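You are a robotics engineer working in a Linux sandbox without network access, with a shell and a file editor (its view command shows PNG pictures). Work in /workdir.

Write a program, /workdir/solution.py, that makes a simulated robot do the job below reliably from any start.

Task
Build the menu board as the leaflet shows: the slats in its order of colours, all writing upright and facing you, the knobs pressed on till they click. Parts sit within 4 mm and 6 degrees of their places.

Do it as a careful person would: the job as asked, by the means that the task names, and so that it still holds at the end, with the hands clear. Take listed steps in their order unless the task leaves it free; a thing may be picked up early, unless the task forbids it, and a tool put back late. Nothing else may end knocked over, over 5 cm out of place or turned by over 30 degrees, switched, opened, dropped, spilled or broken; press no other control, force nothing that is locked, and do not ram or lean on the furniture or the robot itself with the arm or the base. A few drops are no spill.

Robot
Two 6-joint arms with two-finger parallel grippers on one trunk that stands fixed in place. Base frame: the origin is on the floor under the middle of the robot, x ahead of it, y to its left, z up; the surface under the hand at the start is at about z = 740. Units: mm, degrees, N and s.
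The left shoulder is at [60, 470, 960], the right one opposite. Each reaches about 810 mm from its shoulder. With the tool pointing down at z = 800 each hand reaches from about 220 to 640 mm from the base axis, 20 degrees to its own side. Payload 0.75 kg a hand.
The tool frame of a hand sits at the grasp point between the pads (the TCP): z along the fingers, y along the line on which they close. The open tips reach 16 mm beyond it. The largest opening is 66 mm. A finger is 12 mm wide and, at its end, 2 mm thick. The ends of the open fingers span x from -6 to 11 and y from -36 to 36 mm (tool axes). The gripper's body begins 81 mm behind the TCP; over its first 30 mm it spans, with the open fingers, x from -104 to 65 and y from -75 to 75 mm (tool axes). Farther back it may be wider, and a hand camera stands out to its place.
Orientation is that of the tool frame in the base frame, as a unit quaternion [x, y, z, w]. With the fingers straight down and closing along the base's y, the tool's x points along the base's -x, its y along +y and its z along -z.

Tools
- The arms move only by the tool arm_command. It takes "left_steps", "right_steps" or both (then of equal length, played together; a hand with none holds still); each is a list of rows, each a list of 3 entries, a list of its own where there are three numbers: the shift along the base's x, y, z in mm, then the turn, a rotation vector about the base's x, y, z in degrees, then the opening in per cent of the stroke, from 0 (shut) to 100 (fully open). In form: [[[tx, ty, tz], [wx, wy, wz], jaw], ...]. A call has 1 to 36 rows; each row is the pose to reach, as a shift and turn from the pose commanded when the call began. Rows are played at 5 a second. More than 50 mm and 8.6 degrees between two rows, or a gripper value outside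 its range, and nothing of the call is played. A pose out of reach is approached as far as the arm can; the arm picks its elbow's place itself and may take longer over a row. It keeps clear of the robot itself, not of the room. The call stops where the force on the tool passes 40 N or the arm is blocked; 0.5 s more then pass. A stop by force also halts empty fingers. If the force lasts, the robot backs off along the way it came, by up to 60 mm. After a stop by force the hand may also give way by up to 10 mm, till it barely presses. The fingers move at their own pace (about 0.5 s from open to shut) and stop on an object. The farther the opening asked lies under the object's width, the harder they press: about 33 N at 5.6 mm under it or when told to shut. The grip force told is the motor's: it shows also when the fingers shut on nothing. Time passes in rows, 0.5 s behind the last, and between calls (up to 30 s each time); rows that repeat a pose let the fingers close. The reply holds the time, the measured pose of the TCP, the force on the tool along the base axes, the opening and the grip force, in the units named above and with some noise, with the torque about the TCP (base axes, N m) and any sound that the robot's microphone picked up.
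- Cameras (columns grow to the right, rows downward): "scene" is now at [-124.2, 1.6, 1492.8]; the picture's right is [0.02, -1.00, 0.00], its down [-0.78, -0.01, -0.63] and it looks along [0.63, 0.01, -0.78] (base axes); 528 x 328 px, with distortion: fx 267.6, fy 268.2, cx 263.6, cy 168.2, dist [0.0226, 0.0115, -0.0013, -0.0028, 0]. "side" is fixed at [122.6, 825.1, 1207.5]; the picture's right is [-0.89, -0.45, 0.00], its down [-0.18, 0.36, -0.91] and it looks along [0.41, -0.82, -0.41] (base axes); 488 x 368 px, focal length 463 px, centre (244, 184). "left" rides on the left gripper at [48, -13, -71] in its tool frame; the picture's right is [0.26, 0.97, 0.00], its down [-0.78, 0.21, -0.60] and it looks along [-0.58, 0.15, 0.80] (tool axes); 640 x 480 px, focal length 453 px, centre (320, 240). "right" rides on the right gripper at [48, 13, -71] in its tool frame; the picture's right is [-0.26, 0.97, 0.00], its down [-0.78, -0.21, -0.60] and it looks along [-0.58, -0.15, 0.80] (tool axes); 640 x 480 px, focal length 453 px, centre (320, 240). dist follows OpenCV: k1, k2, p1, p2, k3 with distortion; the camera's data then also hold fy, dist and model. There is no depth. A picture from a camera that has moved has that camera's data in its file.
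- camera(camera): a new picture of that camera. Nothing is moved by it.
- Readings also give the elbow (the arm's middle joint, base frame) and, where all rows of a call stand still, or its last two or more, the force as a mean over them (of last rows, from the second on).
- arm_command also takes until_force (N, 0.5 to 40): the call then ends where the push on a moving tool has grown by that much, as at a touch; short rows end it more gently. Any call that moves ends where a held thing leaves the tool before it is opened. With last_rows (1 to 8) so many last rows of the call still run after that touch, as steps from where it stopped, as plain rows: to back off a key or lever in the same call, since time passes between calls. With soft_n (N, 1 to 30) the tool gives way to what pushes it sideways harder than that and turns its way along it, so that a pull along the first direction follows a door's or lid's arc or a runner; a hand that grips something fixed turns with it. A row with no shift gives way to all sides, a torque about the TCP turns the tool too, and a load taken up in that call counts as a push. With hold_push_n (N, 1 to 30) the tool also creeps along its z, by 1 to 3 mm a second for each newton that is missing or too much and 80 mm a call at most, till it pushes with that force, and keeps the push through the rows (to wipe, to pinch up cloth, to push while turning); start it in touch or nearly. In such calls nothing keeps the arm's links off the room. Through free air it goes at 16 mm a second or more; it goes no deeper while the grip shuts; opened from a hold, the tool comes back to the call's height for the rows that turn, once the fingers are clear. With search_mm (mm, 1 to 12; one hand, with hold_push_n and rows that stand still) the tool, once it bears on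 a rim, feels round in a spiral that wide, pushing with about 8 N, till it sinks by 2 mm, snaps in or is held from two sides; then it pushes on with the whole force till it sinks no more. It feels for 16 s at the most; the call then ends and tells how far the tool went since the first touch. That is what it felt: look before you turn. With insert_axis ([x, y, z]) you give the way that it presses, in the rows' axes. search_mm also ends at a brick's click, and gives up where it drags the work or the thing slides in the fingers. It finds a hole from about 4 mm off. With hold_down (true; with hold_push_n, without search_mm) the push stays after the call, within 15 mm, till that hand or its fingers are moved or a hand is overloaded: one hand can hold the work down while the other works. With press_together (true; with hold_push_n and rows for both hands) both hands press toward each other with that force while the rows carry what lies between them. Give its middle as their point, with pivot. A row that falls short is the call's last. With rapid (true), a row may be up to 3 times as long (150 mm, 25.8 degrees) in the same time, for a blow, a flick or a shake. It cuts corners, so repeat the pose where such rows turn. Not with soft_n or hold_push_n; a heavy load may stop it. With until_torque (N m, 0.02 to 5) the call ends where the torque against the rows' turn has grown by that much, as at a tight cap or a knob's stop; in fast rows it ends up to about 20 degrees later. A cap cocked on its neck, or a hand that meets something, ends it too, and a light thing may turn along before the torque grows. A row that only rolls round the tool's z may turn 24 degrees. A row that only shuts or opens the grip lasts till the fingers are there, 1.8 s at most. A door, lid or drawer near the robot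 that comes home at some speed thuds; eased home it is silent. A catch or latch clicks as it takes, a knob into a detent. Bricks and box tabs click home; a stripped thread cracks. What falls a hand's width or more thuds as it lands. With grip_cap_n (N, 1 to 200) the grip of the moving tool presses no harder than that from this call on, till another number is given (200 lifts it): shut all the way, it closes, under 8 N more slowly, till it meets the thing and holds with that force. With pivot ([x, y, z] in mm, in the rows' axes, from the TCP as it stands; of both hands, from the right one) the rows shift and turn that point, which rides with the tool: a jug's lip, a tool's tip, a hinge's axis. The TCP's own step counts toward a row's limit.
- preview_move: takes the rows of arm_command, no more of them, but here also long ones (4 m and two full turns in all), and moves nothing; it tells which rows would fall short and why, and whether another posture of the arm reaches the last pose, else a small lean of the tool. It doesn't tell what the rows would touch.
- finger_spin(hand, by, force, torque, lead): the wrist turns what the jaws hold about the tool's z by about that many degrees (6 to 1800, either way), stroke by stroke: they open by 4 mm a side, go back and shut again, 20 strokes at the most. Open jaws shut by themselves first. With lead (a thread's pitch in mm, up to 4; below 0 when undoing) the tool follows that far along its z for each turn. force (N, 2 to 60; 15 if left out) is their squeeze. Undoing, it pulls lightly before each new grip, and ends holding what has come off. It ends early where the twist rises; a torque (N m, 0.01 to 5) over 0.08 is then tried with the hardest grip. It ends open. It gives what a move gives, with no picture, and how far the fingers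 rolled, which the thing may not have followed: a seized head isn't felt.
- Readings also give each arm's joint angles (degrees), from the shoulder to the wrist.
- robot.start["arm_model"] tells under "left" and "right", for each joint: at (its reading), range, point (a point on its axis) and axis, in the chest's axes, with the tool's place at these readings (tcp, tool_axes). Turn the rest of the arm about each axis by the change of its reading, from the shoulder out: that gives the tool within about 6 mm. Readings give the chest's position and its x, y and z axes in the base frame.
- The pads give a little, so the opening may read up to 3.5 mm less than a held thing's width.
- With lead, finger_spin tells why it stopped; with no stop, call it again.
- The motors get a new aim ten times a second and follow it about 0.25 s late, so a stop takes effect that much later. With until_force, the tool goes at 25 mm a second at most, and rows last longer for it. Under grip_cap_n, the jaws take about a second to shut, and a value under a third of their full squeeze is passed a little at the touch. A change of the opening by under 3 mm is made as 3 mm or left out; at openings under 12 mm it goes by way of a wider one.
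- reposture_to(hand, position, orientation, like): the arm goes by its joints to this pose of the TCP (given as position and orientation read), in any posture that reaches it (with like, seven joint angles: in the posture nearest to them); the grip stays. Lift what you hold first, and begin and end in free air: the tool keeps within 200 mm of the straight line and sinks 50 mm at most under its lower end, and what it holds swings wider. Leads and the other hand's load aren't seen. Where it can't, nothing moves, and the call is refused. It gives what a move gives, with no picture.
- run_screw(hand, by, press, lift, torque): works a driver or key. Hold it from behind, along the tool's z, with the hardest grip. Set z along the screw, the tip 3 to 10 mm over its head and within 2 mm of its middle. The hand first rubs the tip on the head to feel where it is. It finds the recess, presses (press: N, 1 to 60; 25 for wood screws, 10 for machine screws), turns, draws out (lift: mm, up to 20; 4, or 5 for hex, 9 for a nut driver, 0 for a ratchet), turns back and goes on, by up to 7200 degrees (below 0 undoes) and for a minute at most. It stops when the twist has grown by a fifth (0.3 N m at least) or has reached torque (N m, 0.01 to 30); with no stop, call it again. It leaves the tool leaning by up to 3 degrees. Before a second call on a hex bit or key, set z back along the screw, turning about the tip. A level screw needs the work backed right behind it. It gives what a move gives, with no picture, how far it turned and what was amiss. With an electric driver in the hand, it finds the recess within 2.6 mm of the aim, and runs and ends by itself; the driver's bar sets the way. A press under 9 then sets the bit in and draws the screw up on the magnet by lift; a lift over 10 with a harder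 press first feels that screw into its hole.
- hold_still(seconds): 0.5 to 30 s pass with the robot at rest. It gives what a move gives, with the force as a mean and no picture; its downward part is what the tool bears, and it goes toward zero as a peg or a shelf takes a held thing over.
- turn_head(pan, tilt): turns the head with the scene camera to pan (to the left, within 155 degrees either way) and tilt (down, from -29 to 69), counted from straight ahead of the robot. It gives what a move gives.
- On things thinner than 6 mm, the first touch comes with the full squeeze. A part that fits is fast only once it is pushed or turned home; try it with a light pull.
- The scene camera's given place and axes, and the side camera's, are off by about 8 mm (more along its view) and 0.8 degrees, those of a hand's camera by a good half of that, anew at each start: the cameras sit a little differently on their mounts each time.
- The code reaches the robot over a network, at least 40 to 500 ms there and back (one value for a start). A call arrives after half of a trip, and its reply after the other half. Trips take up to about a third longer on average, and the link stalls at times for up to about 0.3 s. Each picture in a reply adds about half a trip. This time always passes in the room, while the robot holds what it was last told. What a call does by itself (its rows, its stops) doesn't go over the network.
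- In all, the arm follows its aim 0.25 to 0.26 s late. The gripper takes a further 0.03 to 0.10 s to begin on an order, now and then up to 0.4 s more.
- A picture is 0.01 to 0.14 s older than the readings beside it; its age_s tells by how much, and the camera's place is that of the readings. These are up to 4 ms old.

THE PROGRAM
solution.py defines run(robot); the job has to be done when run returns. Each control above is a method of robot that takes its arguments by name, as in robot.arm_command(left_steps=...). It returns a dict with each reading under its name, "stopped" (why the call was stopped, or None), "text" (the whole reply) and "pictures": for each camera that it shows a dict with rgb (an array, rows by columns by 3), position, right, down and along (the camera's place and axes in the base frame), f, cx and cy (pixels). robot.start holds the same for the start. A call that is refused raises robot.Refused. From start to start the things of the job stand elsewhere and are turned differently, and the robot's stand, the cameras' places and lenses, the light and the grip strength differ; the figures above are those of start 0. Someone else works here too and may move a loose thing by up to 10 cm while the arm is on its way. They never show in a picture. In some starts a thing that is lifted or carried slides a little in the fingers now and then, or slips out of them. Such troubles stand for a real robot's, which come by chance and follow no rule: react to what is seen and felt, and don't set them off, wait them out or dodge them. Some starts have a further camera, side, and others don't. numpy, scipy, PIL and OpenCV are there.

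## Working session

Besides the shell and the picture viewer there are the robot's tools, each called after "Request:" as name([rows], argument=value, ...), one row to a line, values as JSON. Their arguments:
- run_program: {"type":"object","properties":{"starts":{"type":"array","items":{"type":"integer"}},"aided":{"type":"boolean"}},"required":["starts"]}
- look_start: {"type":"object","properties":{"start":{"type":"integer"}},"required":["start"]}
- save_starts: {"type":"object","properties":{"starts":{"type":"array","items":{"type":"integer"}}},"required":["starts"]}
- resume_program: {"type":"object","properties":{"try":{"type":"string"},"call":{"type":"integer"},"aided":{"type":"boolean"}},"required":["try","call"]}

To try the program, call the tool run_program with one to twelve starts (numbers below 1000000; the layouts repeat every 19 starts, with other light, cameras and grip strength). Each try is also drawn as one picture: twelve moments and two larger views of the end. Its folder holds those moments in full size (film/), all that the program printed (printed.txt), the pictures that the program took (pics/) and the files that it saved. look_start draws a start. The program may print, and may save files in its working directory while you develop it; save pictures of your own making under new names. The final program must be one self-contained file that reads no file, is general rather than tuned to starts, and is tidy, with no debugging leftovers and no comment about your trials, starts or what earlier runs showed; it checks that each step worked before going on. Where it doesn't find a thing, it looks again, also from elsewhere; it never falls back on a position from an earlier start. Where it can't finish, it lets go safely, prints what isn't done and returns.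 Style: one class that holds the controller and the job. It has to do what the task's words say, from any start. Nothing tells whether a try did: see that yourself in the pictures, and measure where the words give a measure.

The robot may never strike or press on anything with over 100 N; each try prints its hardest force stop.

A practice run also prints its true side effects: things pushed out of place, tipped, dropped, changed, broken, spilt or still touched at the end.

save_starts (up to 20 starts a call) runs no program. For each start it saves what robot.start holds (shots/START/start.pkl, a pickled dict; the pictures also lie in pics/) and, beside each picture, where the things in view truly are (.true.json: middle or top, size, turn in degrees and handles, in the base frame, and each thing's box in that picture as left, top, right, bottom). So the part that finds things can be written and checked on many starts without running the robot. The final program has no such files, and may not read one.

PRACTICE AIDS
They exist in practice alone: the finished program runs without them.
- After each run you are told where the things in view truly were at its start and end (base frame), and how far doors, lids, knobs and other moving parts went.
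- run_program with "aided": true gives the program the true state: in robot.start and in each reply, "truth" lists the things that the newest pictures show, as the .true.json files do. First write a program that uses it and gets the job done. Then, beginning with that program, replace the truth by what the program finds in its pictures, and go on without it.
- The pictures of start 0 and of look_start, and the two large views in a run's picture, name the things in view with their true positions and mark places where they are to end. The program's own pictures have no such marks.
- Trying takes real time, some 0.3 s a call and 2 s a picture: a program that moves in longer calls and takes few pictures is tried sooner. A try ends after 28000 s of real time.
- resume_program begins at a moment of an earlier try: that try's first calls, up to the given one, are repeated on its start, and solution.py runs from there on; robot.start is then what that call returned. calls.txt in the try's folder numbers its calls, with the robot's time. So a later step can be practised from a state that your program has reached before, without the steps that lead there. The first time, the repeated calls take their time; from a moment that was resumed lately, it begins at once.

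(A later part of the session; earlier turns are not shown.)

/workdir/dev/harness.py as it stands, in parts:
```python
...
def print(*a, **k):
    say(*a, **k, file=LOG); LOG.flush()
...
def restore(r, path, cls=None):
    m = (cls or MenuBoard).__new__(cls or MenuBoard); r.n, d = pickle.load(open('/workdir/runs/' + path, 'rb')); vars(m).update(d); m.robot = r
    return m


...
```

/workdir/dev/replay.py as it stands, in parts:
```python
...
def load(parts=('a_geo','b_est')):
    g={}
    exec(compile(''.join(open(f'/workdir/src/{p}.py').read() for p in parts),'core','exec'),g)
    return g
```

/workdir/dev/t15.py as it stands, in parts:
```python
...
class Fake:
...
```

```bash
cd /workdir/dev && cat > t23.py <<'EOF'
exec(open('t15.py').read())
for run in ('022_start27','022_start24'):
  m=restore(Fake(),run+'/ck_survey.pkl')
  for h in m.hands: print(np.array(h.mounts)[:,:3,3].T)
m=restore(Fake(),'019_start14/ck_knob.pkl') if 0 else None
for s in range(8):
    d=pickle.load(open(f'../shots/{s}/start.pkl','rb'));print(d['left_position'],d['left_orientation'],d['pictures']['left']['position'],d['left_joint angles'],[k for k in d['pictures']['left']])
EOF
python3 t23.py | cut -c1-220
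```

```text
[[ 48.41  46.95  48.22  47.17  48.86  47.09  47.23]
 [-11.54 -13.05 -11.39 -13.08 -13.22 -13.06 -13.35]
 [-70.61 -71.24 -70.43 -72.1  -69.99 -70.36 -71.72]]
[[ 47.71  47.08  47.78  48.21  48.67  48.57  47.89  47.69  48.52  47.31  47.2   48.9 ]
 [ 12.03  12.85  13.49  13.44  12.14  12.21  13.41  12.87  13.42  13.04  12.26  12.41]
 [-71.15 -70.99 -70.96 -71.04 -70.9  -71.11 -70.44 -70.41 -70.39 -71.11 -70.89 -70.99]]
[[ 48.14  47.67  47.38  47.51  47.96  47.41  48.74]
 [-12.13 -11.99 -12.83 -12.47 -13.72 -12.95 -12.59]
 [-70.63 -70.42 -71.14 -71.33 -70.4  -70.58 -70.81]]
[[ 47.52  47.3   48.53  47.21  48.2   47.37  48.53]
 [ 12.31  13.42  12.75  12.27  12.1   13.25  13.11]
 [-71.02 -70.27 -70.89 -71.58 -70.44 -71.07 -71.16]]
[347.6, 61.5, 1019.9] [0.003, 1.0, 0.01, -0.007] [ 301.3   47.6 1090.8] [54.8, 31.2, 0.0, 52.3, 0.1, 97.9, 54.5] ['position', 'right', 'down', 'along', 'f', 'cx', 'cy', 'age_s', 'rgb']
[276.1, 85.0, 1077.9] [0.003, 1.0, 0.01, -0.006] [ 229.2   71.9 1148.7] [60.7, 18.3, 0.0, 61.9, 0.1, 101.2, 60.3] ['position', 'right', 'down', 'along', 'f', 'cx', 'cy', 'age_s', 'rgb']
[333.3, 117.4, 1003.3] [0.003, 1.0, 0.01, -0.007] [ 286.5  104.9 1074. ] [52.2, 18.5, 0.0, 75.8, 0.0, 87.0, 51.9] ['position', 'right', 'down', 'along', 'f', 'cx', 'cy', 'age_s', 'rgb']
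[343.5, 82.0, 996.9] [0.002, 1.0, 0.01, -0.006] [ 295.3   68.  1067.7] [53.8, 26.0, 0.0, 65.3, 0.0, 90.0, 53.6] ['position', 'right', 'down', 'along', 'f', 'cx', 'cy', 'age_s', 'rgb']
[340.4, 93.0, 1031.9] [0.003, 1.0, 0.009, -0.008] [ 294.2   79.  1102.9] [53.3, 23.7, 0.0, 62.3, 0.1, 95.4, 52.9] ['position', 'right', 'down', 'along', 'f', 'cx', 'cy', 'age_s', 'rgb']
[279.3, 76.2, 1064.5] [0.003, 1.0, 0.01, -0.005] [ 232.1   61.5 1135.3] [60.9, 19.9, 0.0, 61.9, 0.0, 99.5, 60.6] ['position', 'right', 'down', 'along', 'f', 'cx', 'cy', 'age_s', 'rgb']
[342.1, 85.8, 984.5] [0.003, 1.0, 0.01, -0.007] [ 294.9   70.8 1054.9] [53.7, 25.4, 0.0, 68.7, 0.0, 87.3, 53.4] ['position', 'right', 'down', 'along', 'f', 'cx', 'cy', 'age_s', 'rgb']
[280.6, 71.1, 1067.5] [0.002, 1.0, 0.01, -0.005] [ 232.3   56.6 1138. ] [61.1, 21.2, 0.0, 59.3, 0.1, 100.7, 60.8] ['position', 'right', 'down', 'along', 'f', 'cx', 'cy', 'age_s', 'rgb']
```

```bash
cd /workdir; wc -l src/*.py dev/*.py; cat src/a_geo.py
```

```text
   448 src/a_geo.py
   205 src/b_est.py
   192 src/c_find.py
   193 src/d_move.py
   134 src/e_hand.py
    52 dev/ba.py
    39 dev/base.py
     8 dev/build.py
    39 dev/e1.py
    21 dev/e10.py
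    66 dev/e2.py
     8 dev/e3.py
    53 dev/e3lib.py
    19 dev/e4.py
    19 dev/e5.py
    16 dev/e6.py
    30 dev/e7.py
    14 dev/e8.py
     6 dev/e9.py
   164 dev/geo.py
   105 dev/harness.py
    15 dev/kin.py
     6 dev/replay.py
    77 dev/shapes.py
    18 dev/sheet.py
    14 dev/t1.py
    33 dev/t10.py
    26 dev/t11.py
    44 dev/t12.py
    15 dev/t13.py
    12 dev/t14.py
    18 dev/t15.py
     9 dev/t16.py
    15 dev/t17.py
    17 dev/t18.py
    16 dev/t19.py
    11 dev/t2.py
    11 dev/t20.py
    13 dev/t21.py
    11 dev/t22.py
     7 dev/t23.py
     7 dev/t3.py
    39 dev/t4.py
     7 dev/t5.py
    20 dev/t6.py
    16 dev/t7.py
    22 dev/t8.py
    13 dev/t9.py
  2343 total
"""Builds the menu board: foot, three posts, four pairs of slats, top rail and three knobs.

The parts' known shapes are fitted to the outlines in the pictures. One Kalman filter holds the parts' places together
with the errors of both arms and of the cameras, so every picture also calibrates the robot. Moves are planned against
these estimates and corrected for the joints' friction. Lengths are in mm, angles in radians unless a name says otherwise.
"""
import itertools
from types import SimpleNamespace

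import cv2
import numpy as np
from scipy.sparse.csgraph import dijkstra
from scipy.spatial import ConvexHull
from scipy.spatial.distance import cdist
from scipy.spatial.transform import Rotation

DEG = np.pi / 180
X, Y, Z = np.eye(3)
TABLE = 740.0
WOOD, YELLOW, BLUE, RED, GREEN, TINTED, DARK, PLAIN = range(8)
COLOURS = {YELLOW: "yellow", BLUE: "blue", RED: "red", GREEN: "green"}
HOLES = (-124.0, 45.0, 124.0)
SLOTS = (-90.0, -30.0, 30.0, 90.0)
PADS = (3.0, 0.0, 10.0)  # the middle of the pads in the tool frame
STANDS = {"foot": 15, "rail": 13, "knob": 13, "leaflet": 39}
BOTTOM = {"post": -93, "dish": -16, "price": -16, "rail": -13, "knob": -13}
BANDS = [[(x, -0.1, z - 0.16 * (x + 213)) for x in range(-228, -197, 3)] for z in (-8.2, 0.8, 9.8, 18.8)]  # the slats in the leaflet's last drawing
RIM = {"post": 15, "dish": 144, "price": 144, "rail": 181, "knob": 181}  # where a part first meets its seat, over the foot's middle


class Record(SimpleNamespace):
    """Named values, compared by identity."""
    __eq__, __hash__ = object.__eq__, object.__hash__


class Failed(Exception):
    """A step did not work."""


# ---------------------------------------------------------------- frames

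def rot(vector):
    return Rotation.from_rotvec(vector).as_matrix()


def rotvec(R):
    return Rotation.from_matrix(R).as_rotvec()


def frame(p=(0, 0, 0), R=np.eye(3)):
    """Homogeneous frame(s); p and R may be stacks."""
    p = np.asarray(p, float)
    T = np.zeros(np.broadcast_shapes(p.shape[:-1], R.shape[:-2]) + (4, 4))
    T[..., :3, :3], T[..., :3, 3], T[..., 3, 3] = R, p, 1
    return T


def turn(axis, angle):
    return frame(R=rot(np.multiply.outer(angle, axis)))


def inv(T):
    R = np.swapaxes(T[..., :3, :3], -1, -2)
    return frame(-(R @ T[..., :3, 3:])[..., 0], R)


def apply(T, points):
    return np.asarray(points, float) @ np.swapaxes(T[..., :3, :3], -1, -2) + T[..., None, :3, 3]


def adjoint(T):
    """Takes a small shift and turn in T's own axes to a twist about the base origin."""
    R = T[:3, :3]
    return np.block([[R, np.cross(T[:3, 3], R.T).T], [np.zeros((3, 3)), R]])


def apart(A, B):
    """Distance and angle between two frames."""
    return np.linalg.norm(A[:3, 3] - B[:3, 3]), np.linalg.norm(rotvec(A[:3, :3] @ B[:3, :3].T))


def between(A, B, share):
    """Frames on the straight way from A to B."""
    share = np.asarray(share, float)[:, None]
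    return frame(A[:3, 3] + share * (B - A)[:3, 3], rot(share * rotvec(B[:3, :3] @ A[:3, :3].T)) @ A[:3, :3])


def heading(T):
    return np.arctan2(T[1, 0], T[0, 0])


def wrap(angle):
    return (angle + np.pi) % (2 * np.pi) - np.pi


def spread(shift, degrees):
    """Standard deviations of a pose along and about its own axes."""
    return np.r_[np.broadcast_to(shift, 3), np.broadcast_to(degrees, 3) * DEG]


# ---------------------------------------------------------------- shapes

def solid(points, paint):
    points = np.array(points, float)
    hull = ConvexHull(points)
    faces = hull.equations
    edges = [(*np.delete(hull.simplices[f], k), f, g) for f, near in enumerate(hull.neighbors)
             for k, g in enumerate(near) if g > f and faces[f, :3] @ faces[g, :3] < 0.99999]
    middle = (points.min(0) + points.max(0)) / 2
    return Record(points=points, faces=faces, edges=np.array(edges), planes=np.unique(faces.round(6), axis=0), paint=paint,
                  middle=middle, half=points.max(0) - middle, radius=np.linalg.norm(points - middle, axis=1).max())


def box(x, y, z, paint, bevel=0.0):
    corners = np.array(list(itertools.product(x, y, z)), float)
    if bevel:
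        inward = np.sign(corners.mean(0) - corners) * bevel
        corners = np.vstack([corners + inward * axes for axes in 1 - np.eye(3)])
    return solid(corners, paint)


def round_solid(profile, paint, x=0.0):
    angles = np.arange(16) * np.pi / 8
    return solid([(x + r * np.cos(a), r * np.sin(a), z) for r, z in profile for a in angles], paint)


def shape(kind, paint=None):
    """The convex solids of a thing in its own frame: x along its length, z up, the writing towards -y."""
    if kind == "foot":
        return [box((-150, 150), (-45, 45), (-15, 15), WOOD, 1.5)] + [box((x - 6.7, x + 6.7), (-9.5, 9.5), (15, 15.05), DARK) for x in HOLES]
    if kind == "rail":
        return [box((-140, 140), (-14, 14), (-13, 13), WOOD, 0.4)] + [round_solid([(5.2, 13), (5.2, 13.05)], DARK, x) for x in HOLES]
    if kind == "post":
        cheek = ((12, -73), (12, 55.8), (5.5, 55.8), (3.75, 49.8), (3.75, -73))
        return [solid([(x, side * y, z) for x in (-12, 12) for y, z in cheek], WOOD) for side in (-1, 1)] + [
            box((-5.5, 5.5), (-3.75, 3.75), (-73, 55.8), WOOD), round_solid([(4, 55.8), (4, 91), (2.5, 93)], WOOD),
            box((-6, 6), (-9, 9), (-93, -73), WOOD)]
    if kind == "knob":
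        return [round_solid([(10.35, -13), (10.35, -2.7)], DARK), round_solid([(10.35, -2.7), (11.25, 3.2), (9.4, 10), (3, 12.6)], DARK)]
    if kind in ("dish", "price"):
        half = 77.5 if kind == "dish" else 32.5
        return [box((-half, half), (-3, 3), (-16, 16), paint)]
    if kind == "leaflet":
        drawings = (itertools.product((-90.7, 90.7), (-27.8, 27.8)), ((-242.3, 35.5), (-160.3, 23.8), (-162.7, -17.2), (-241.7, -7.2)),
                    ((-250, -19.8), (-249.7, -12.8), (-242, -6.5), (-154, -16.8), (-154.3, -24.5), (-164.7, -34.5)))
        return [box((-314, 106), (0, 120), (-45.5, 251.5), PLAIN)] + [solid([(x, y, z) for x, z in corners for y in (-0.05, 0)], WOOD) for corners in drawings]
    if kind == "post rack":
        return [box((-28, 28), (-110, 110), (0, 26), WOOD)]
    width = (-54.2, 54.2) if kind == "dish rack" else (-22.5, 22.5)
    return [box(width, (-115, 115), (0, 5), paint)] + [box(width, (y - 11.65, y + 11.65), (5, 15.2), paint) for y in SLOTS]


def corners_of(solids):
    points = np.vstack([body.points for body in solids])
    return np.array(list(itertools.product(*zip(points.min(0), points.max(0)))))


def standing(kind):
    """A thing's frame when it stands on a spot of the table."""
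    return frame(STANDS.get(kind, 0) * Z) @ turn(X, -30 * DEG * (kind == "leaflet"))


def holds(kind):
    """Ways to hold a thing: the frames between the pads in its own frame, with the width held."""
    def fan(point, turns, leans=range(-60, 61, 10)):
        return [frame(point, rot(a * DEG * Z) @ rot((180 + lean) * DEG * Y)) for a in turns for lean in leans]
    if kind == "post":
        return np.array(fan((0, 0, 32), (0, 180))), 24
    if kind == "rail":
        return np.array(fan((0, 0, 2), (0, 180))), 28
    if kind == "knob":
        return np.array(fan((0, 0, 3), range(0, 360, 15), range(-45, 46, 15))), 22
    return np.array(sum((fan((x, 0, 10.5), (0, 180), range(-40, 41, 5)) for x in ((0, -20, 20) if kind == "dish" else (0,))), [])), 6


def finger_shapes(gap):
    """Both fingers in the tool frame: a wedge each, and the bulge at its root."""
    wedge = [(x, y, 17.5) for x in (-1.4, 8.6) for y in (0.05, 1.75)] + [(-21.9, 5.75, -40), (-21.9, 26.9, -40), (24.85, 5.75, -40), (20.15, 26.9, -40)]
    bulge = [(x, y, z) for x, z in ((24, -40), (27, -45), (27, -52), (20, -62), (-24, -62), (-24, -40)) for y in (5.5, 42)]
    return [solid([(x, side * (gap / 2 + y), z) for x, y, z in points], paint)
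            for side in (-1, 1) for points, paint in ((wedge, DARK), (bulge, PLAIN))]


def chain(start, end):
    """Overlapping balls (x, y, z, radius) from one ball to another."""
    start, end = np.array(start, float), np.array(end, float)
    length, balls, share = np.linalg.norm((end - start)[:3]), [end], 0.0
    while share < 1:
        balls.append(start + share * (end - start))
        share += max(1.1 * balls[-1][3], 3.5) / length
    return balls


def gripper_balls(gap, side):
    """The gripper with its two cameras, as balls in the tool frame."""
    finger = sum((chain((x, 1.2, 15.5, 1.6), root) for x, root in (
        (0, (-17, 10, -40, 5.5)), (0, (-17, 22, -40, 5.5)), (7.2, (20, 10, -40, 5.5)), (7.2, (16, 22, -40, 5.5)), (3.6, (1.5, 16, -40, 11)))), [])
    finger = np.array(finger + chain((-14, 15, -51, 12), (16, 15, -51, 12)) + chain((-13, 31, -53, 12), (15, 31, -53, 12))) + (0, gap / 2, 0, 0)
    half = chain((-9, 0, -78, 16), (-9, 60, -78, 16)) + chain((9, 0, -78, 16), (9, 60, -78, 16)) + chain((-82, 7, -106, 23), (-30, 5, -125, 15))
    body = chain((-6, 0, -112, 34), (-6, 0, -200, 38)) + chain((54, 13 * side, -73, 15), (20, 0, -97, 7))
    return np.vstack([np.vstack([finger, half]) * (1, mirror, 1, 1) for mirror in (-1, 1)] + body)


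def thing_balls(solids):
    """Balls along the edges of the box round a thing."""
    lines = [np.linspace(a, b, int(np.abs(a - b).max() / 9) + 2) for a, b in itertools.combinations(corners_of(solids), 2) if (a != b).sum() == 1]
    return np.pad(np.unique(np.vstack(lines), axis=0), ((0, 0), (0, 1)), constant_values=1)


def carried(T, balls):
    """The balls, given in the frame(s) T, in the room."""
    centres = apply(T, balls[:, :3])
    return np.concatenate([centres, np.broadcast_to(balls[:, 3:], centres.shape[:-1] + (1,))], -1)


# ---------------------------------------------------------------- pictures

def camera_frame(data):
    return frame(data["position"], Rotation.from_matrix(np.column_stack([data["right"], data["down"], data["along"]])).as_matrix())


def ramp(value, low, high):
    return np.clip((value - low) / (high - low), 0, 1)


def colour_cast(view):
    """Log colour ratios of the table's grey; nan where little of it shows."""
    spots = grid(range(280, 700, 5), range(-520, 460, 5))
    pixels = pixels_at(view, np.moveaxis(cv2.blur(view.rgb, (3, 3)), 2, 0), spots[in_picture(view, *project(view, spots))]).T + 4
    ratios = np.log(pixels[:, ::2] / pixels[:, 1:2])[pixels.mean(1) > 60]
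    grey = np.zeros(2)
    for radius in (0.25, 0.12, 0.07, 0.07):
        near = np.linalg.norm(ratios - grey, axis=1) < radius
        grey = np.median(ratios[near], axis=0) if near.sum() > 100 else np.full(2, np.nan)
    return grey


def paint_maps(rgb, grey):
    """For each paint, how much each pixel looks like it."""
    image = cv2.GaussianBlur(rgb, (0, 0), 0.8) + 4
    u = np.log(image[..., 0] / image[..., 1]) - np.float32(grey[0])
    v = np.log(image[..., 2] / image[..., 1]) - np.float32(grey[1])
    light = image.mean(2)
    strength, hue = np.hypot(u, v) * ramp(light, 10, 34), np.degrees(np.arctan2(v, u))
    bands = ((-51, 18, 0.2, 0.36), (-80, 11, 0.4, 0.6), (125, 35, 0.08, 0.2), (-8, 22, 0.25, 0.45), (-135, 32, 0.15, 0.3))
    maps = [ramp(np.abs((hue - middle + 180) % 360 - 180), half + 4, half - 4) * ramp(strength, low, high) for middle, half, low, high in bands]
    tinted = cv2.dilate(np.max(maps, axis=0), np.ones((3, 3)))
    return np.stack(maps + [tinted, -np.log(light) / 0.7]).astype(np.float32)


def project(view, points):
    """Pixels and depths of points."""
    local = (points - view.T[:3, 3]) @ view.T[:3, :3]
    x, y = np.moveaxis(local[..., :2] / np.maximum(local[..., 2:], 1.0), -1, 0)
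    if view.dist is not None:
        k1, k2, p1, p2, k3 = view.dist
        r2 = np.minimum(x * x + y * y, 3)
        gain = 1 + r2 * (k1 + r2 * (k2 + r2 * k3))
        x, y = x * gain + 2 * p1 * x * y + p2 * (r2 + 2 * x * x), y * gain + p1 * (r2 + 2 * y * y) + 2 * p2 * x * y
    return np.stack([x, y], -1) * view.f + view.centre, local[..., 2]


def pixel_motion(view, points):
    """How the points' pixels move under a twist about the base origin, (n, 2, 6)."""
    local = (points - view.T[:3, 3]) @ view.T[:3, :3]
    slope = (view.T[:3, :2].T - (local[:, :2] / local[:, 2:])[:, :, None] * view.T[:3, 2]) * (view.f / local[:, 2:])[:, :, None]
    return np.concatenate([slope, np.cross(points[:, None], slope)], 2)


def in_picture(view, px, depth, border=5):
    return (depth > 20) & (px >= border).all(-1) & (px < np.array(view.size) - border).all(-1)


def pixels_at(view, image, points):
    column, row = project(view, points)[0].round().astype(int).T
    return image[..., row, column]


def cast(eye, rays, placed):
    """Distance (in ray lengths) and index of the first solid that each ray meets."""
    nearest, which = np.full(len(rays), np.inf), np.full(len(rays), -1)
    unit = rays / np.linalg.norm(rays, axis=1, keepdims=True)
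    for k, (body, T) in enumerate(placed):
        origin = (eye - T[:3, 3]) @ T[:3, :3]
        towards = T[:3, :3] @ (body.middle - origin)
        i = np.flatnonzero(towards @ towards - np.maximum(unit @ towards, 0) ** 2 < body.radius ** 2)
        if len(i):
            slope = rays[i] @ (T[:3, :3] @ body.planes[:, :3].T)
            t = -(body.planes[:, :3] @ origin + body.planes[:, 3]) / np.where(np.abs(slope) < 1e-9, 1e-9, slope)
            enter, leave = np.where(slope < 0, t, -np.inf).max(1), np.where(slope >= 0, t, np.inf).min(1)
            hit = (enter < leave) & (enter > 0) & (enter < nearest[i])
            nearest[i[hit]], which[i[hit]] = enter[hit], k
    return nearest, which


def behind_balls(eye, points, balls, beyond=0.0):
    """Which points are covered by one of the balls (x, y, z, radius) that lies less than `beyond` past them."""
    rays = points - eye
    length = np.linalg.norm(rays, axis=-1, keepdims=True)
    towards = balls[:, :3] - eye
    along = (rays / length) @ towards.T
    return (((towards ** 2).sum(1) - along ** 2 < balls[:, 3] ** 2) & (along > 0) & (along < length + beyond)).any(-1)


def some(edges, chosen):
    return Record(**{name: value[chosen] for name, value in vars(edges).items()})


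def outline(view, placed, spacing, border=5):
    """Points, `spacing` pixels apart, on the visible outlines where a solid stands against another paint."""
    eye, rows = view.T[:3, 3], [np.zeros((0, 7))]
    for k, (body, T) in enumerate(placed):
        facing = body.faces[:, :3] @ ((eye - T[:3, 3]) @ T[:3, :3]) + body.faces[:, 3] > 0
        rim = body.edges[facing[body.edges[:, 2]] != facing[body.edges[:, 3]]]
        if body.paint == PLAIN or not len(rim):
            continue
        corners = apply(T, body.points) - eye
        a, b = corners[rim[:, 0]], corners[rim[:, 1]]
        side = np.cross(a, b)
        size = np.linalg.norm(side, axis=1) + 1e-9
        pixels = view.f[0] * size / np.linalg.norm(a + b, axis=1) * 2 / np.maximum((a + b) @ view.T[:3, 2] / 2, 40)
        count = (pixels / spacing + np.arange(len(rim)) * 0.618 % 1).astype(int)
        i = np.repeat(np.arange(len(rim)), count)
        share = (np.arange(len(i)) - (np.cumsum(count) - count)[i] + 0.5) / count[i]
        side *= (-np.sign(side @ (corners.mean(0))) / size)[:, None]
        rows.append(np.column_stack([eye + a[i] + share[:, None] * (b - a)[i], side[i], np.full(len(i), k)]))
    rows = np.vstack(rows)
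    px, depth = project(view, rows[:, :3])
    shown = in_picture(view, px, depth, border)
    rows, depth = rows[shown], depth[shown]
    points, side, index = rows[:, :3], rows[:, 3:6], rows[:, 6].astype(int)
    normal = side @ view.T[:3, :2]
    normal /= np.linalg.norm(normal, axis=1, keepdims=True)
    pixel = side * (depth / view.f[0])[:, None]
    paints = np.array([body.paint for body, _ in placed] + [-1])
    _, inner = cast(eye, points - 1.5 * pixel - eye, placed)
    distance, outer = cast(eye, points + 3 * pixel - eye, placed)
    edges = Record(points=points, normal=normal, solid=index, paint=paints[index], depth=depth)
    return some(edges, (inner == index) & (distance > 0.97) & (paints[outer] != paints[index]))


def contrast(view, edges, px, width):
    """How much more of its paint lies just inside than just outside of each outline point, for stacks of trial pixels."""
    def paint_at(where):
        column, row = (np.clip(where[..., k] + 0.5, 0, view.size[k] - 1).astype(int) for k in (0, 1))
        return view.maps[edges.paint, row, column]
    return np.clip(paint_at(px - width * edges.normal) - paint_at(px + width * edges.normal), -0.5, 1)


def scan(view, placed, spots, turns, width):
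    """How well solids that are placed round the origin fit the picture, when moved to each spot with each turn."""
    distance = np.linalg.norm(spots - view.T[:3, 3], axis=1).mean()
    cells = np.unique((spots - spots.min(0)) // (distance / 3.5), axis=0, return_inverse=True)[1].ravel()
    scores = np.zeros((len(spots), len(turns)))
    for cell, k in itertools.product(range(cells.max() + 1), range(len(turns))):
        middle = spots[cells == cell].mean(0)
        there = frame(middle, rot(turns[k] * Z))
        edges = outline(view, [(body, there @ T) for body, T in placed], view.spacing / 1.5, -300)
        edges = some(edges, slice(None, None, len(edges.paint) // 110 + 1))
        px, depth = project(view, edges.points + (spots[cells == cell] - middle)[:, None])
        fit = contrast(view, edges, px, max(width * view.f[0] / distance, 1.3)) * in_picture(view, px, depth)
        scores[cells == cell, k] = fit.sum(1) / max(len(edges.paint), 6)
    return scores


def grid(xs, ys, z=TABLE):
    return np.array(list(itertools.product(xs, ys, [z])), float)


def edge_offsets(view, edges, px, reach):
    """How far along its normal, within `reach` pixels, each outline point finds its edge; nan where there is none."""
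    def sample(image, where):
        where = where.astype(np.float32)
        return cv2.remap(image, where[..., 0], where[..., 1], cv2.INTER_LINEAR, borderMode=cv2.BORDER_REPLICATE)
    span = np.ceil(reach.max()) + 4
    steps = np.arange(-span, span + 0.1, 0.5)
    line = px[:, None] + steps[:, None] * edges.normal[:, None]
    profile = np.zeros(line.shape[:2], np.float32)
    for paint in np.unique(edges.paint):
        profile[edges.paint == paint] = sample(view.maps[paint], line[edges.paint == paint])
    broad, sharp = np.zeros_like(profile), np.zeros_like(profile)
    broad[:, 4:-4], sharp[:, 2:-2] = profile[:, :-8] - profile[:, 8:], profile[:, :-4] - profile[:, 4:]
    share = steps / reach[:, None]
    best = ((np.minimum(broad, 1) + 0.5 * np.minimum(sharp, 1)) * (1 - 0.3 * share ** 2) * (np.abs(share) <= 1)).argmax(1).clip(7, len(steps) - 8)
    each = np.arange(len(best))
    window = line[each[:, None], best[:, None] + np.arange(-5, 6)]
    tangent = edges.normal[:, None, ::-1] * (1, -1)
    colours = sum(sample(view.rgb, window + k * tangent) for k in (-1.5, 0, 1.5)) / 3
    change = colours[:, :2].mean(1) - colours[:, -2:].mean(1)
    slope = np.einsum("nkc,nc->nk", colours[:, :-1] - colours[:, 1:], change)
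    slope = np.maximum(slope - 0.35 * slope.max(1, keepdims=True), 0)
    offset = steps[best] + 0.5 * (slope @ (np.arange(10) - 4.5)) / (slope.sum(1) + 1e-6)
    return np.where((broad[each, best] > 0.4) & (np.linalg.norm(change, axis=1) > 8), offset, np.nan)


# ---------------------------------------------------------------- arms

UPPER_ARM, FOREARM, HAND = 305.9, 300.0, 199.8
CROOK = np.arctan2(60, 300)
LOWEST = np.array([-150, -95, 22, -170, 9, -171]) * DEG
HIGHEST = np.array([150, 67, 155, 170, 121, 171]) * DEG
SWEEP = np.array([520, 480, 380, 220, 220, 110])  # mm that the gripper goes per radian of each joint
PARKED = np.array([0, -25, 110, 0, 85, 0]) * DEG


def forward(q, stretch=(0, 0)):
    """For joint angles (n, 6): the tool frames, and a point on and the direction of each joint's axis, from the shoulder."""
    links = ((Z, 0 * Z), (Y, (UPPER_ARM + stretch[0]) * np.array([np.sin(CROOK), 0, np.cos(CROOK)])),
             (Y, (FOREARM + stretch[1]) * Z), (Z, 0 * Z), (Y, 0 * Z), (Z, HAND * Z))
    R, p, points, axes = np.eye(3), np.zeros((len(q), 3)), [], []
    for angle, (axis, link) in zip(q.T, links):
        R = R @ rot(angle[:, None] * axis)
        points.append(p)
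        axes.append(R @ axis)
        p = p + R @ link
    return frame(p, R), np.stack(points, 1), np.stack(axes, 1)


def inverse(T, stretch=(0, 0)):
    """Joint angles, elbow up, for tool frames (n, 4, 4) given from the shoulder; out of reach, the arm is straight."""
    upper, fore = UPPER_ARM + stretch[0], FOREARM + stretch[1]
    wrist = T[:, :3, 3] - HAND * T[:, :3, 2]
    waist, far = np.arctan2(wrist[:, 1], wrist[:, 0]), np.linalg.norm(wrist, axis=1)
    slope = np.arccos(wrist[:, 2] / far)
    raised = slope - np.arccos(np.clip((upper ** 2 + far ** 2 - fore ** 2) / (2 * upper * far), -1, 1)) - CROOK
    lowered = slope + np.arccos(np.clip((fore ** 2 + far ** 2 - upper ** 2) / (2 * fore * far), -1, 1))
    M = rot(-lowered[:, None] * Y) @ rot(-waist[:, None] * Z) @ T[:, :3, :3]
    return np.column_stack([waist, raised, lowered - raised, np.arctan2(M[:, 1, 2], M[:, 0, 2]),
                            np.arccos(np.clip(M[:, 2, 2], -1, 1)), np.arctan2(M[:, 2, 1], -M[:, 2, 0])])


def weight_levers(q):
    """The lever (in metres) of the hand's weight about each joint."""
    T, points, axes = forward(q)
    return -np.cross(axes, apply(T, [(-10, 0, -120)]) - points)[..., 2] / 1000


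def slack(q):
    """The angle left to the nearest joint limit."""
    return np.minimum(q - LOWEST, HIGHEST - q).min(-1)


def strain(q):
    """A cost for postures near a limit, a straight elbow or a straight wrist."""
    near = np.maximum(np.array([10, 10, 25, 15, 25, 15]) - np.minimum(q - LOWEST, HIGHEST - q) / DEG, 0)
    return 0.05 * (near ** 2).sum(-1)
```

```bash
cd /workdir; cat src/b_est.py
```

```text
class MenuBoard:
    """The controller and the job."""

    def __init__(self, robot):
        self.robot = robot
        self.reading = robot.start
        self.x, self.P = np.zeros(0), np.zeros((0, 0))
        self.things, self.greys = [], {"scene": [], "left": [], "right": []}
        self.random = np.random.default_rng(0)
        self.scene = self.node("scene", None, np.eye(4), spread((6, 6, 12), 0.8))
        self.left, self.right = self.hands = [self.make_hand(name) for name in ("left", "right")]

    # ------------------------------------------------------------ estimates

    def node(self, kind, parent, pose, sigma, **more):
        """A frame that rides on `parent`, with its own errors among the filter's unknowns."""
        n = len(self.x)
        self.x, self.P = np.pad(self.x, (0, len(sigma))), np.pad(self.P, (0, len(sigma)))
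        node = Record(kind=kind, parent=parent, pose=pose, slot=slice(n, len(self.x)), **more)
        self.loosen(node, sigma)
        return node

    def make_hand(self, name):
        shoulder = np.add(self.reading["chest position"], self.reading["arm_model"][name]["point"][1])
        hand = Record(name=name, shoulder=frame(shoulder), side=1 if name == "right" else -1, load=None, visited=[], jaw=100.0)
        hand.floor = TABLE + 210  # it keeps above the tallest part until it has seen where it is
        hand.base = self.node("base", None, hand.shoulder, spread(5, (0.5, 0.5, 0.1)))
        joint_errors = np.r_[np.array([1.2, 1.2, 1.5, 3, 3, 3, 0.1, 2, 2, 4, 4, 1]) * DEG, 1.5, 1.5]
        hand.arm = self.node("arm", hand.base, None, joint_errors, hand=hand)
        hand.tool = self.node("tool", hand.arm, np.eye(4), self.WANDER, solids=[], hand=hand)
        mount = inv(self.read_pose(hand)) @ camera_frame(self.reading["pictures"][name])
        hand.camera = self.node("camera", hand.tool, mount, spread((4.5, 4.5, 7), 0.5))
        hand.command, hand.way = self.read_pose(hand), np.zeros(6)
        hand.drag = np.array([[0, -0.3, -0.5, 0, 0, 0], [0.25, 0.6, 0.45, 0.12, 0.1, 0.3], [0, -1, -0.3, -0.5, -0.5, 0]]).T * DEG
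        hand.drag_doubt = np.array([np.diag(np.square([0.6, 0.12, 1.0]))] * 6)
        hand.q, hand.gap = self.read_joints(hand), self.reading[name + "_finger_gap"]
        return hand

    WANDER = spread(0.6, 0.13)

    def loosen(self, node, sigma, about=None):
        """Adds doubt along and about the node's own axes, or those of the frame `about` in the room."""
        A = np.diag(sigma) if about is None else adjoint(inv(self.where(node)) @ about) * sigma
        self.P[node.slot, node.slot] += A @ A.T

    def attach(self, thing, parent, pose, sigma):
        """From now on the thing rides on `parent` (None: the room) at `pose`."""
        thing.parent, thing.pose = parent, pose
        self.x[thing.slot] = self.P[thing.slot] = self.P[:, thing.slot] = 0
        self.loosen(thing, sigma)

    def add(self, kind, parent, pose, sigma, paint=None):
        return self.node(kind, parent, pose, sigma, solids=shape(kind, paint), paint=paint, sure=False)

    def locate(self, node, x):
        """The node's frame in the room, and its twist per unknown."""
        if node is None:
            return np.eye(4), np.zeros((6, len(x)))
        T, J = self.locate(node.parent, x)
        error = x[node.slot]
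        if node.kind == "arm":
            q = node.hand.q[None]
            levers = weight_levers(q + error[:6])[0]
            tool, points, axes = (value[0] for value in forward(q + error[:6] + error[6:12] * levers, error[12:]))
            twists = np.c_[np.cross(points, axes), axes]
            lengths = np.c_[np.diff(points[1:4], axis=0) / FOREARM, np.zeros((2, 3))]
            J[:, node.slot] = adjoint(T) @ np.vstack([twists, twists * levers[:, None], lengths]).T
            return T @ tool, J
        T = T @ node.pose
        J[:, node.slot] = adjoint(T @ frame(error[:3]))
        return T @ frame(error[:3], rot(error[3:])), J

    def where(self, node):
        return self.locate(node, self.x)[0]

    def doubt(self, thing, other):
        """The largest standard deviation, in mm, of the thing's corners against another node."""
        (T, J), (_, K) = self.locate(thing, self.x), self.locate(other, self.x)
        corners = apply(T, corners_of(thing.solids))
        motion = np.concatenate([np.broadcast_to(np.eye(3), (len(corners), 3, 3)), np.cross(corners[:, None], np.eye(3))], 2)
        return np.sqrt(np.einsum("nij,jk,nik->ni", motion, (J - K) @ self.P @ (J - K).T, motion).max())

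    def read_pose(self, hand):
        return frame(self.reading[hand.name + "_position"], Rotation.from_quat(self.reading[hand.name + "_orientation"]).as_matrix())

    def read_joints(self, hand):
        return inverse(inv(hand.shoulder) @ self.read_pose(hand)[None])[0]

    def moved_to(self, hand, q):
        """Takes new joint readings. What the arm's model leaves unexplained fades with the way gone."""
        keep = np.exp(-0.02 - np.linalg.norm((q - hand.q) / (np.array([15, 15, 15, 40, 40, 40]) * DEG)))
        slot = hand.tool.slot
        self.x[slot] *= keep
        self.P[slot] *= keep
        self.P[:, slot] *= keep
        self.loosen(hand.tool, self.WANDER * np.sqrt(1 - keep ** 2))
        hand.q = q

    # ------------------------------------------------------------ seeing

    def picture(self, hand=None):
        """A new picture from a hand's camera or, with no hand, from the head's."""
        name = hand.name if hand else "scene"
        data = self.robot.camera(camera=name)["pictures"][name]
        told = camera_frame(data)
        if hand:
            self.moved_to(hand, inverse(inv(hand.shoulder) @ (told @ inv(hand.camera.pose))[None])[0])
            hand.tool.solids = finger_shapes(hand.gap)
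        else:
            self.scene.pose = told
        camera = hand.camera if hand else self.scene
        view = Record(hand=hand, camera=camera, T=self.where(camera), size=data["rgb"].shape[1::-1], rgb=data["rgb"].astype(np.float32),
                      f=np.array([data["f"], data.get("fy", data["f"])]), centre=np.array([data["cx"], data["cy"]]) - 0.5, dist=data.get("dist"),
                      spacing=6 if hand else 2.5, fingers=[hand.tool] if hand else [], matched={})
        self.greys[name].append(colour_cast(view))
        view.maps = paint_maps(view.rgb, np.median([grey for grey in self.greys[name] if np.isfinite(grey).all()] or [(0, 0)], axis=0))
        return view

    def expected_edges(self, view, things, x):
        """The outline points that these things should show, each in its thing's frame."""
        view.T = self.locate(view.camera, x)[0]
        everything = self.things + view.fingers
        frames = [self.locate(thing, x)[0] for thing in everything]
        placed = [(body, T) for thing, T in zip(everything, frames) for body in thing.solids]
        owners = np.array([k for k, thing in enumerate(everything) for _ in thing.solids], int)
        wanted = np.array([things.index(thing) if thing in things else -1 for thing in everything], int)
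        edges = outline(view, placed, view.spacing)
        owner = owners[edges.solid]
        edges.owner = wanted[owner]
        edges.local = np.einsum("nj,nji->ni", edges.points - np.array(frames)[owner, :3, 3], np.array(frames)[owner, :3, :3])
        return some(edges, (edges.owner >= 0) & ~self.hidden_by_robot(view, edges.points))

    def hidden_by_robot(self, view, points):
        balls = [self.arm_balls(hand, hand.q[None])[0] for hand in self.hands if hand is not view.hand]
        eye = view.T[:3, 3]
        stand = cast(eye, points - eye, [(self.STAND, np.eye(4))])[0] < 1
        return stand | behind_balls(eye, points, np.vstack(balls) + (0, 0, 0, 2.5), 150)

    def predict(self, view, things, edges, x):
        """The outline points' pixels, and how they move per unknown, (n, 2, unknowns)."""
        view.T, camera = self.locate(view.camera, x)
        px, motion = np.zeros((len(edges.owner), 2)), np.zeros((len(edges.owner), 2, len(x)))
        for k in np.unique(edges.owner):
            T, J = self.locate(things[k], x)
            points = apply(T, edges.local[edges.owner == k])
            px[edges.owner == k], motion[edges.owner == k] = project(view, points)[0], pixel_motion(view, points) @ (J - camera)
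        return px, motion

    def line_up(self, view, things, edges):
        """A first guess for the unknowns: the best contrast on a grid along the three most doubtful directions."""
        edges = some(edges, slice(None, None, len(edges.owner) // 120 + 1))
        px, motion = self.predict(view, things, edges, self.x)
        A = np.einsum("ni,nij->nj", edges.normal, motion)
        power, modes = np.linalg.eigh(A @ self.P @ A.T)
        directions = self.P @ A.T @ modes[:, -3:] / np.sqrt(np.maximum(power[-3:], 1e-9))
        pixels = np.sqrt(np.maximum(power[-3:], 0) / len(A))
        step = max(view.spacing / 2, np.prod(6 * pixels + 1) ** (1 / 3) / 32)
        trials = np.array(list(itertools.product(*(np.linspace(-3, 3, 2 * int(3 * p / step) + 1) * (3 * p > step) for p in pixels))))
        trials = trials[(trials ** 2).sum(1) < 14]
        moved = px.astype(np.float32) + (trials @ (motion @ directions).reshape(-1, 3).T).reshape(len(trials), -1, 2).astype(np.float32)
        score = contrast(view, edges, moved, 1.2 * step).mean(1) - 0.004 * (trials ** 2).sum(1)
        return self.x + directions @ trials[score.argmax()]

    def match(self, view, things):
        """Fits the things' outlines to the picture, and learns from those that then lie on their edges."""
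        edges = self.expected_edges(view, things, self.x)
        if len(edges.owner) < 10:
            return
        x, trusted = self.line_up(view, things, edges), np.ones(len(things), bool)
        for stage, reach in enumerate((12, 9, 6, 4, 3, 3, 3)):
            if stage in (0, 3):
                edges = self.expected_edges(view, things, x)
                if len(edges.owner) < 10:
                    return
            px, motion = self.predict(view, things, edges, x)
            A = np.einsum("ni,nij->nj", edges.normal, motion)
            noise = np.hypot(0.4, 0.15 * view.f[0] / edges.depth)
            reach = max(3, reach * view.spacing / 6)
            offset = edge_offsets(view, edges, px, np.minimum(reach, 3 + 3 * np.sqrt(((A @ self.P) * A).sum(1))))
            count = np.bincount(edges.owner, minlength=len(things))
            if stage == 5:
                good = np.bincount(edges.owner, np.abs(offset) < 0.3 + 2 * noise, len(things))
                trusted = (good >= 10) & (good >= 0.6 * count)
                view.matched.update({thing: (good[k], count[k], trusted[k]) for k, thing in enumerate(things)})
            use = ~np.isnan(offset) & trusted[edges.owner]
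            A, share, scale = A[use], np.minimum(1, 30 / count[edges.owner[use]]), np.maximum(noise[use], (reach - 2) / 3)
            target = offset[use] + A @ (x - self.x)
            for _ in range(3):
                weight = share / scale ** 2 / (1 + ((target - A @ (x - self.x)) / (1.5 * scale)) ** 2)
                P = np.linalg.solve(np.eye(len(x)) + self.P @ (A.T * weight) @ A, self.P)
                x = self.x + P @ (A.T @ (weight * target))
        self.x, self.P = x, (P + P.T) / 2
        view.T = self.where(view.camera)

    def saw(self, view, thing):
        return view.matched.get(thing, (0, 0, False))[2]

    def study(self, view):
        """Matches all things in the picture together, then singly those that didn't fit."""
        self.match(view, self.things)
        for thing in self.things:
            if view.matched.get(thing, (0, 11))[1] > 10 and not self.saw(view, thing):
                self.match(view, [thing])
        return view
```

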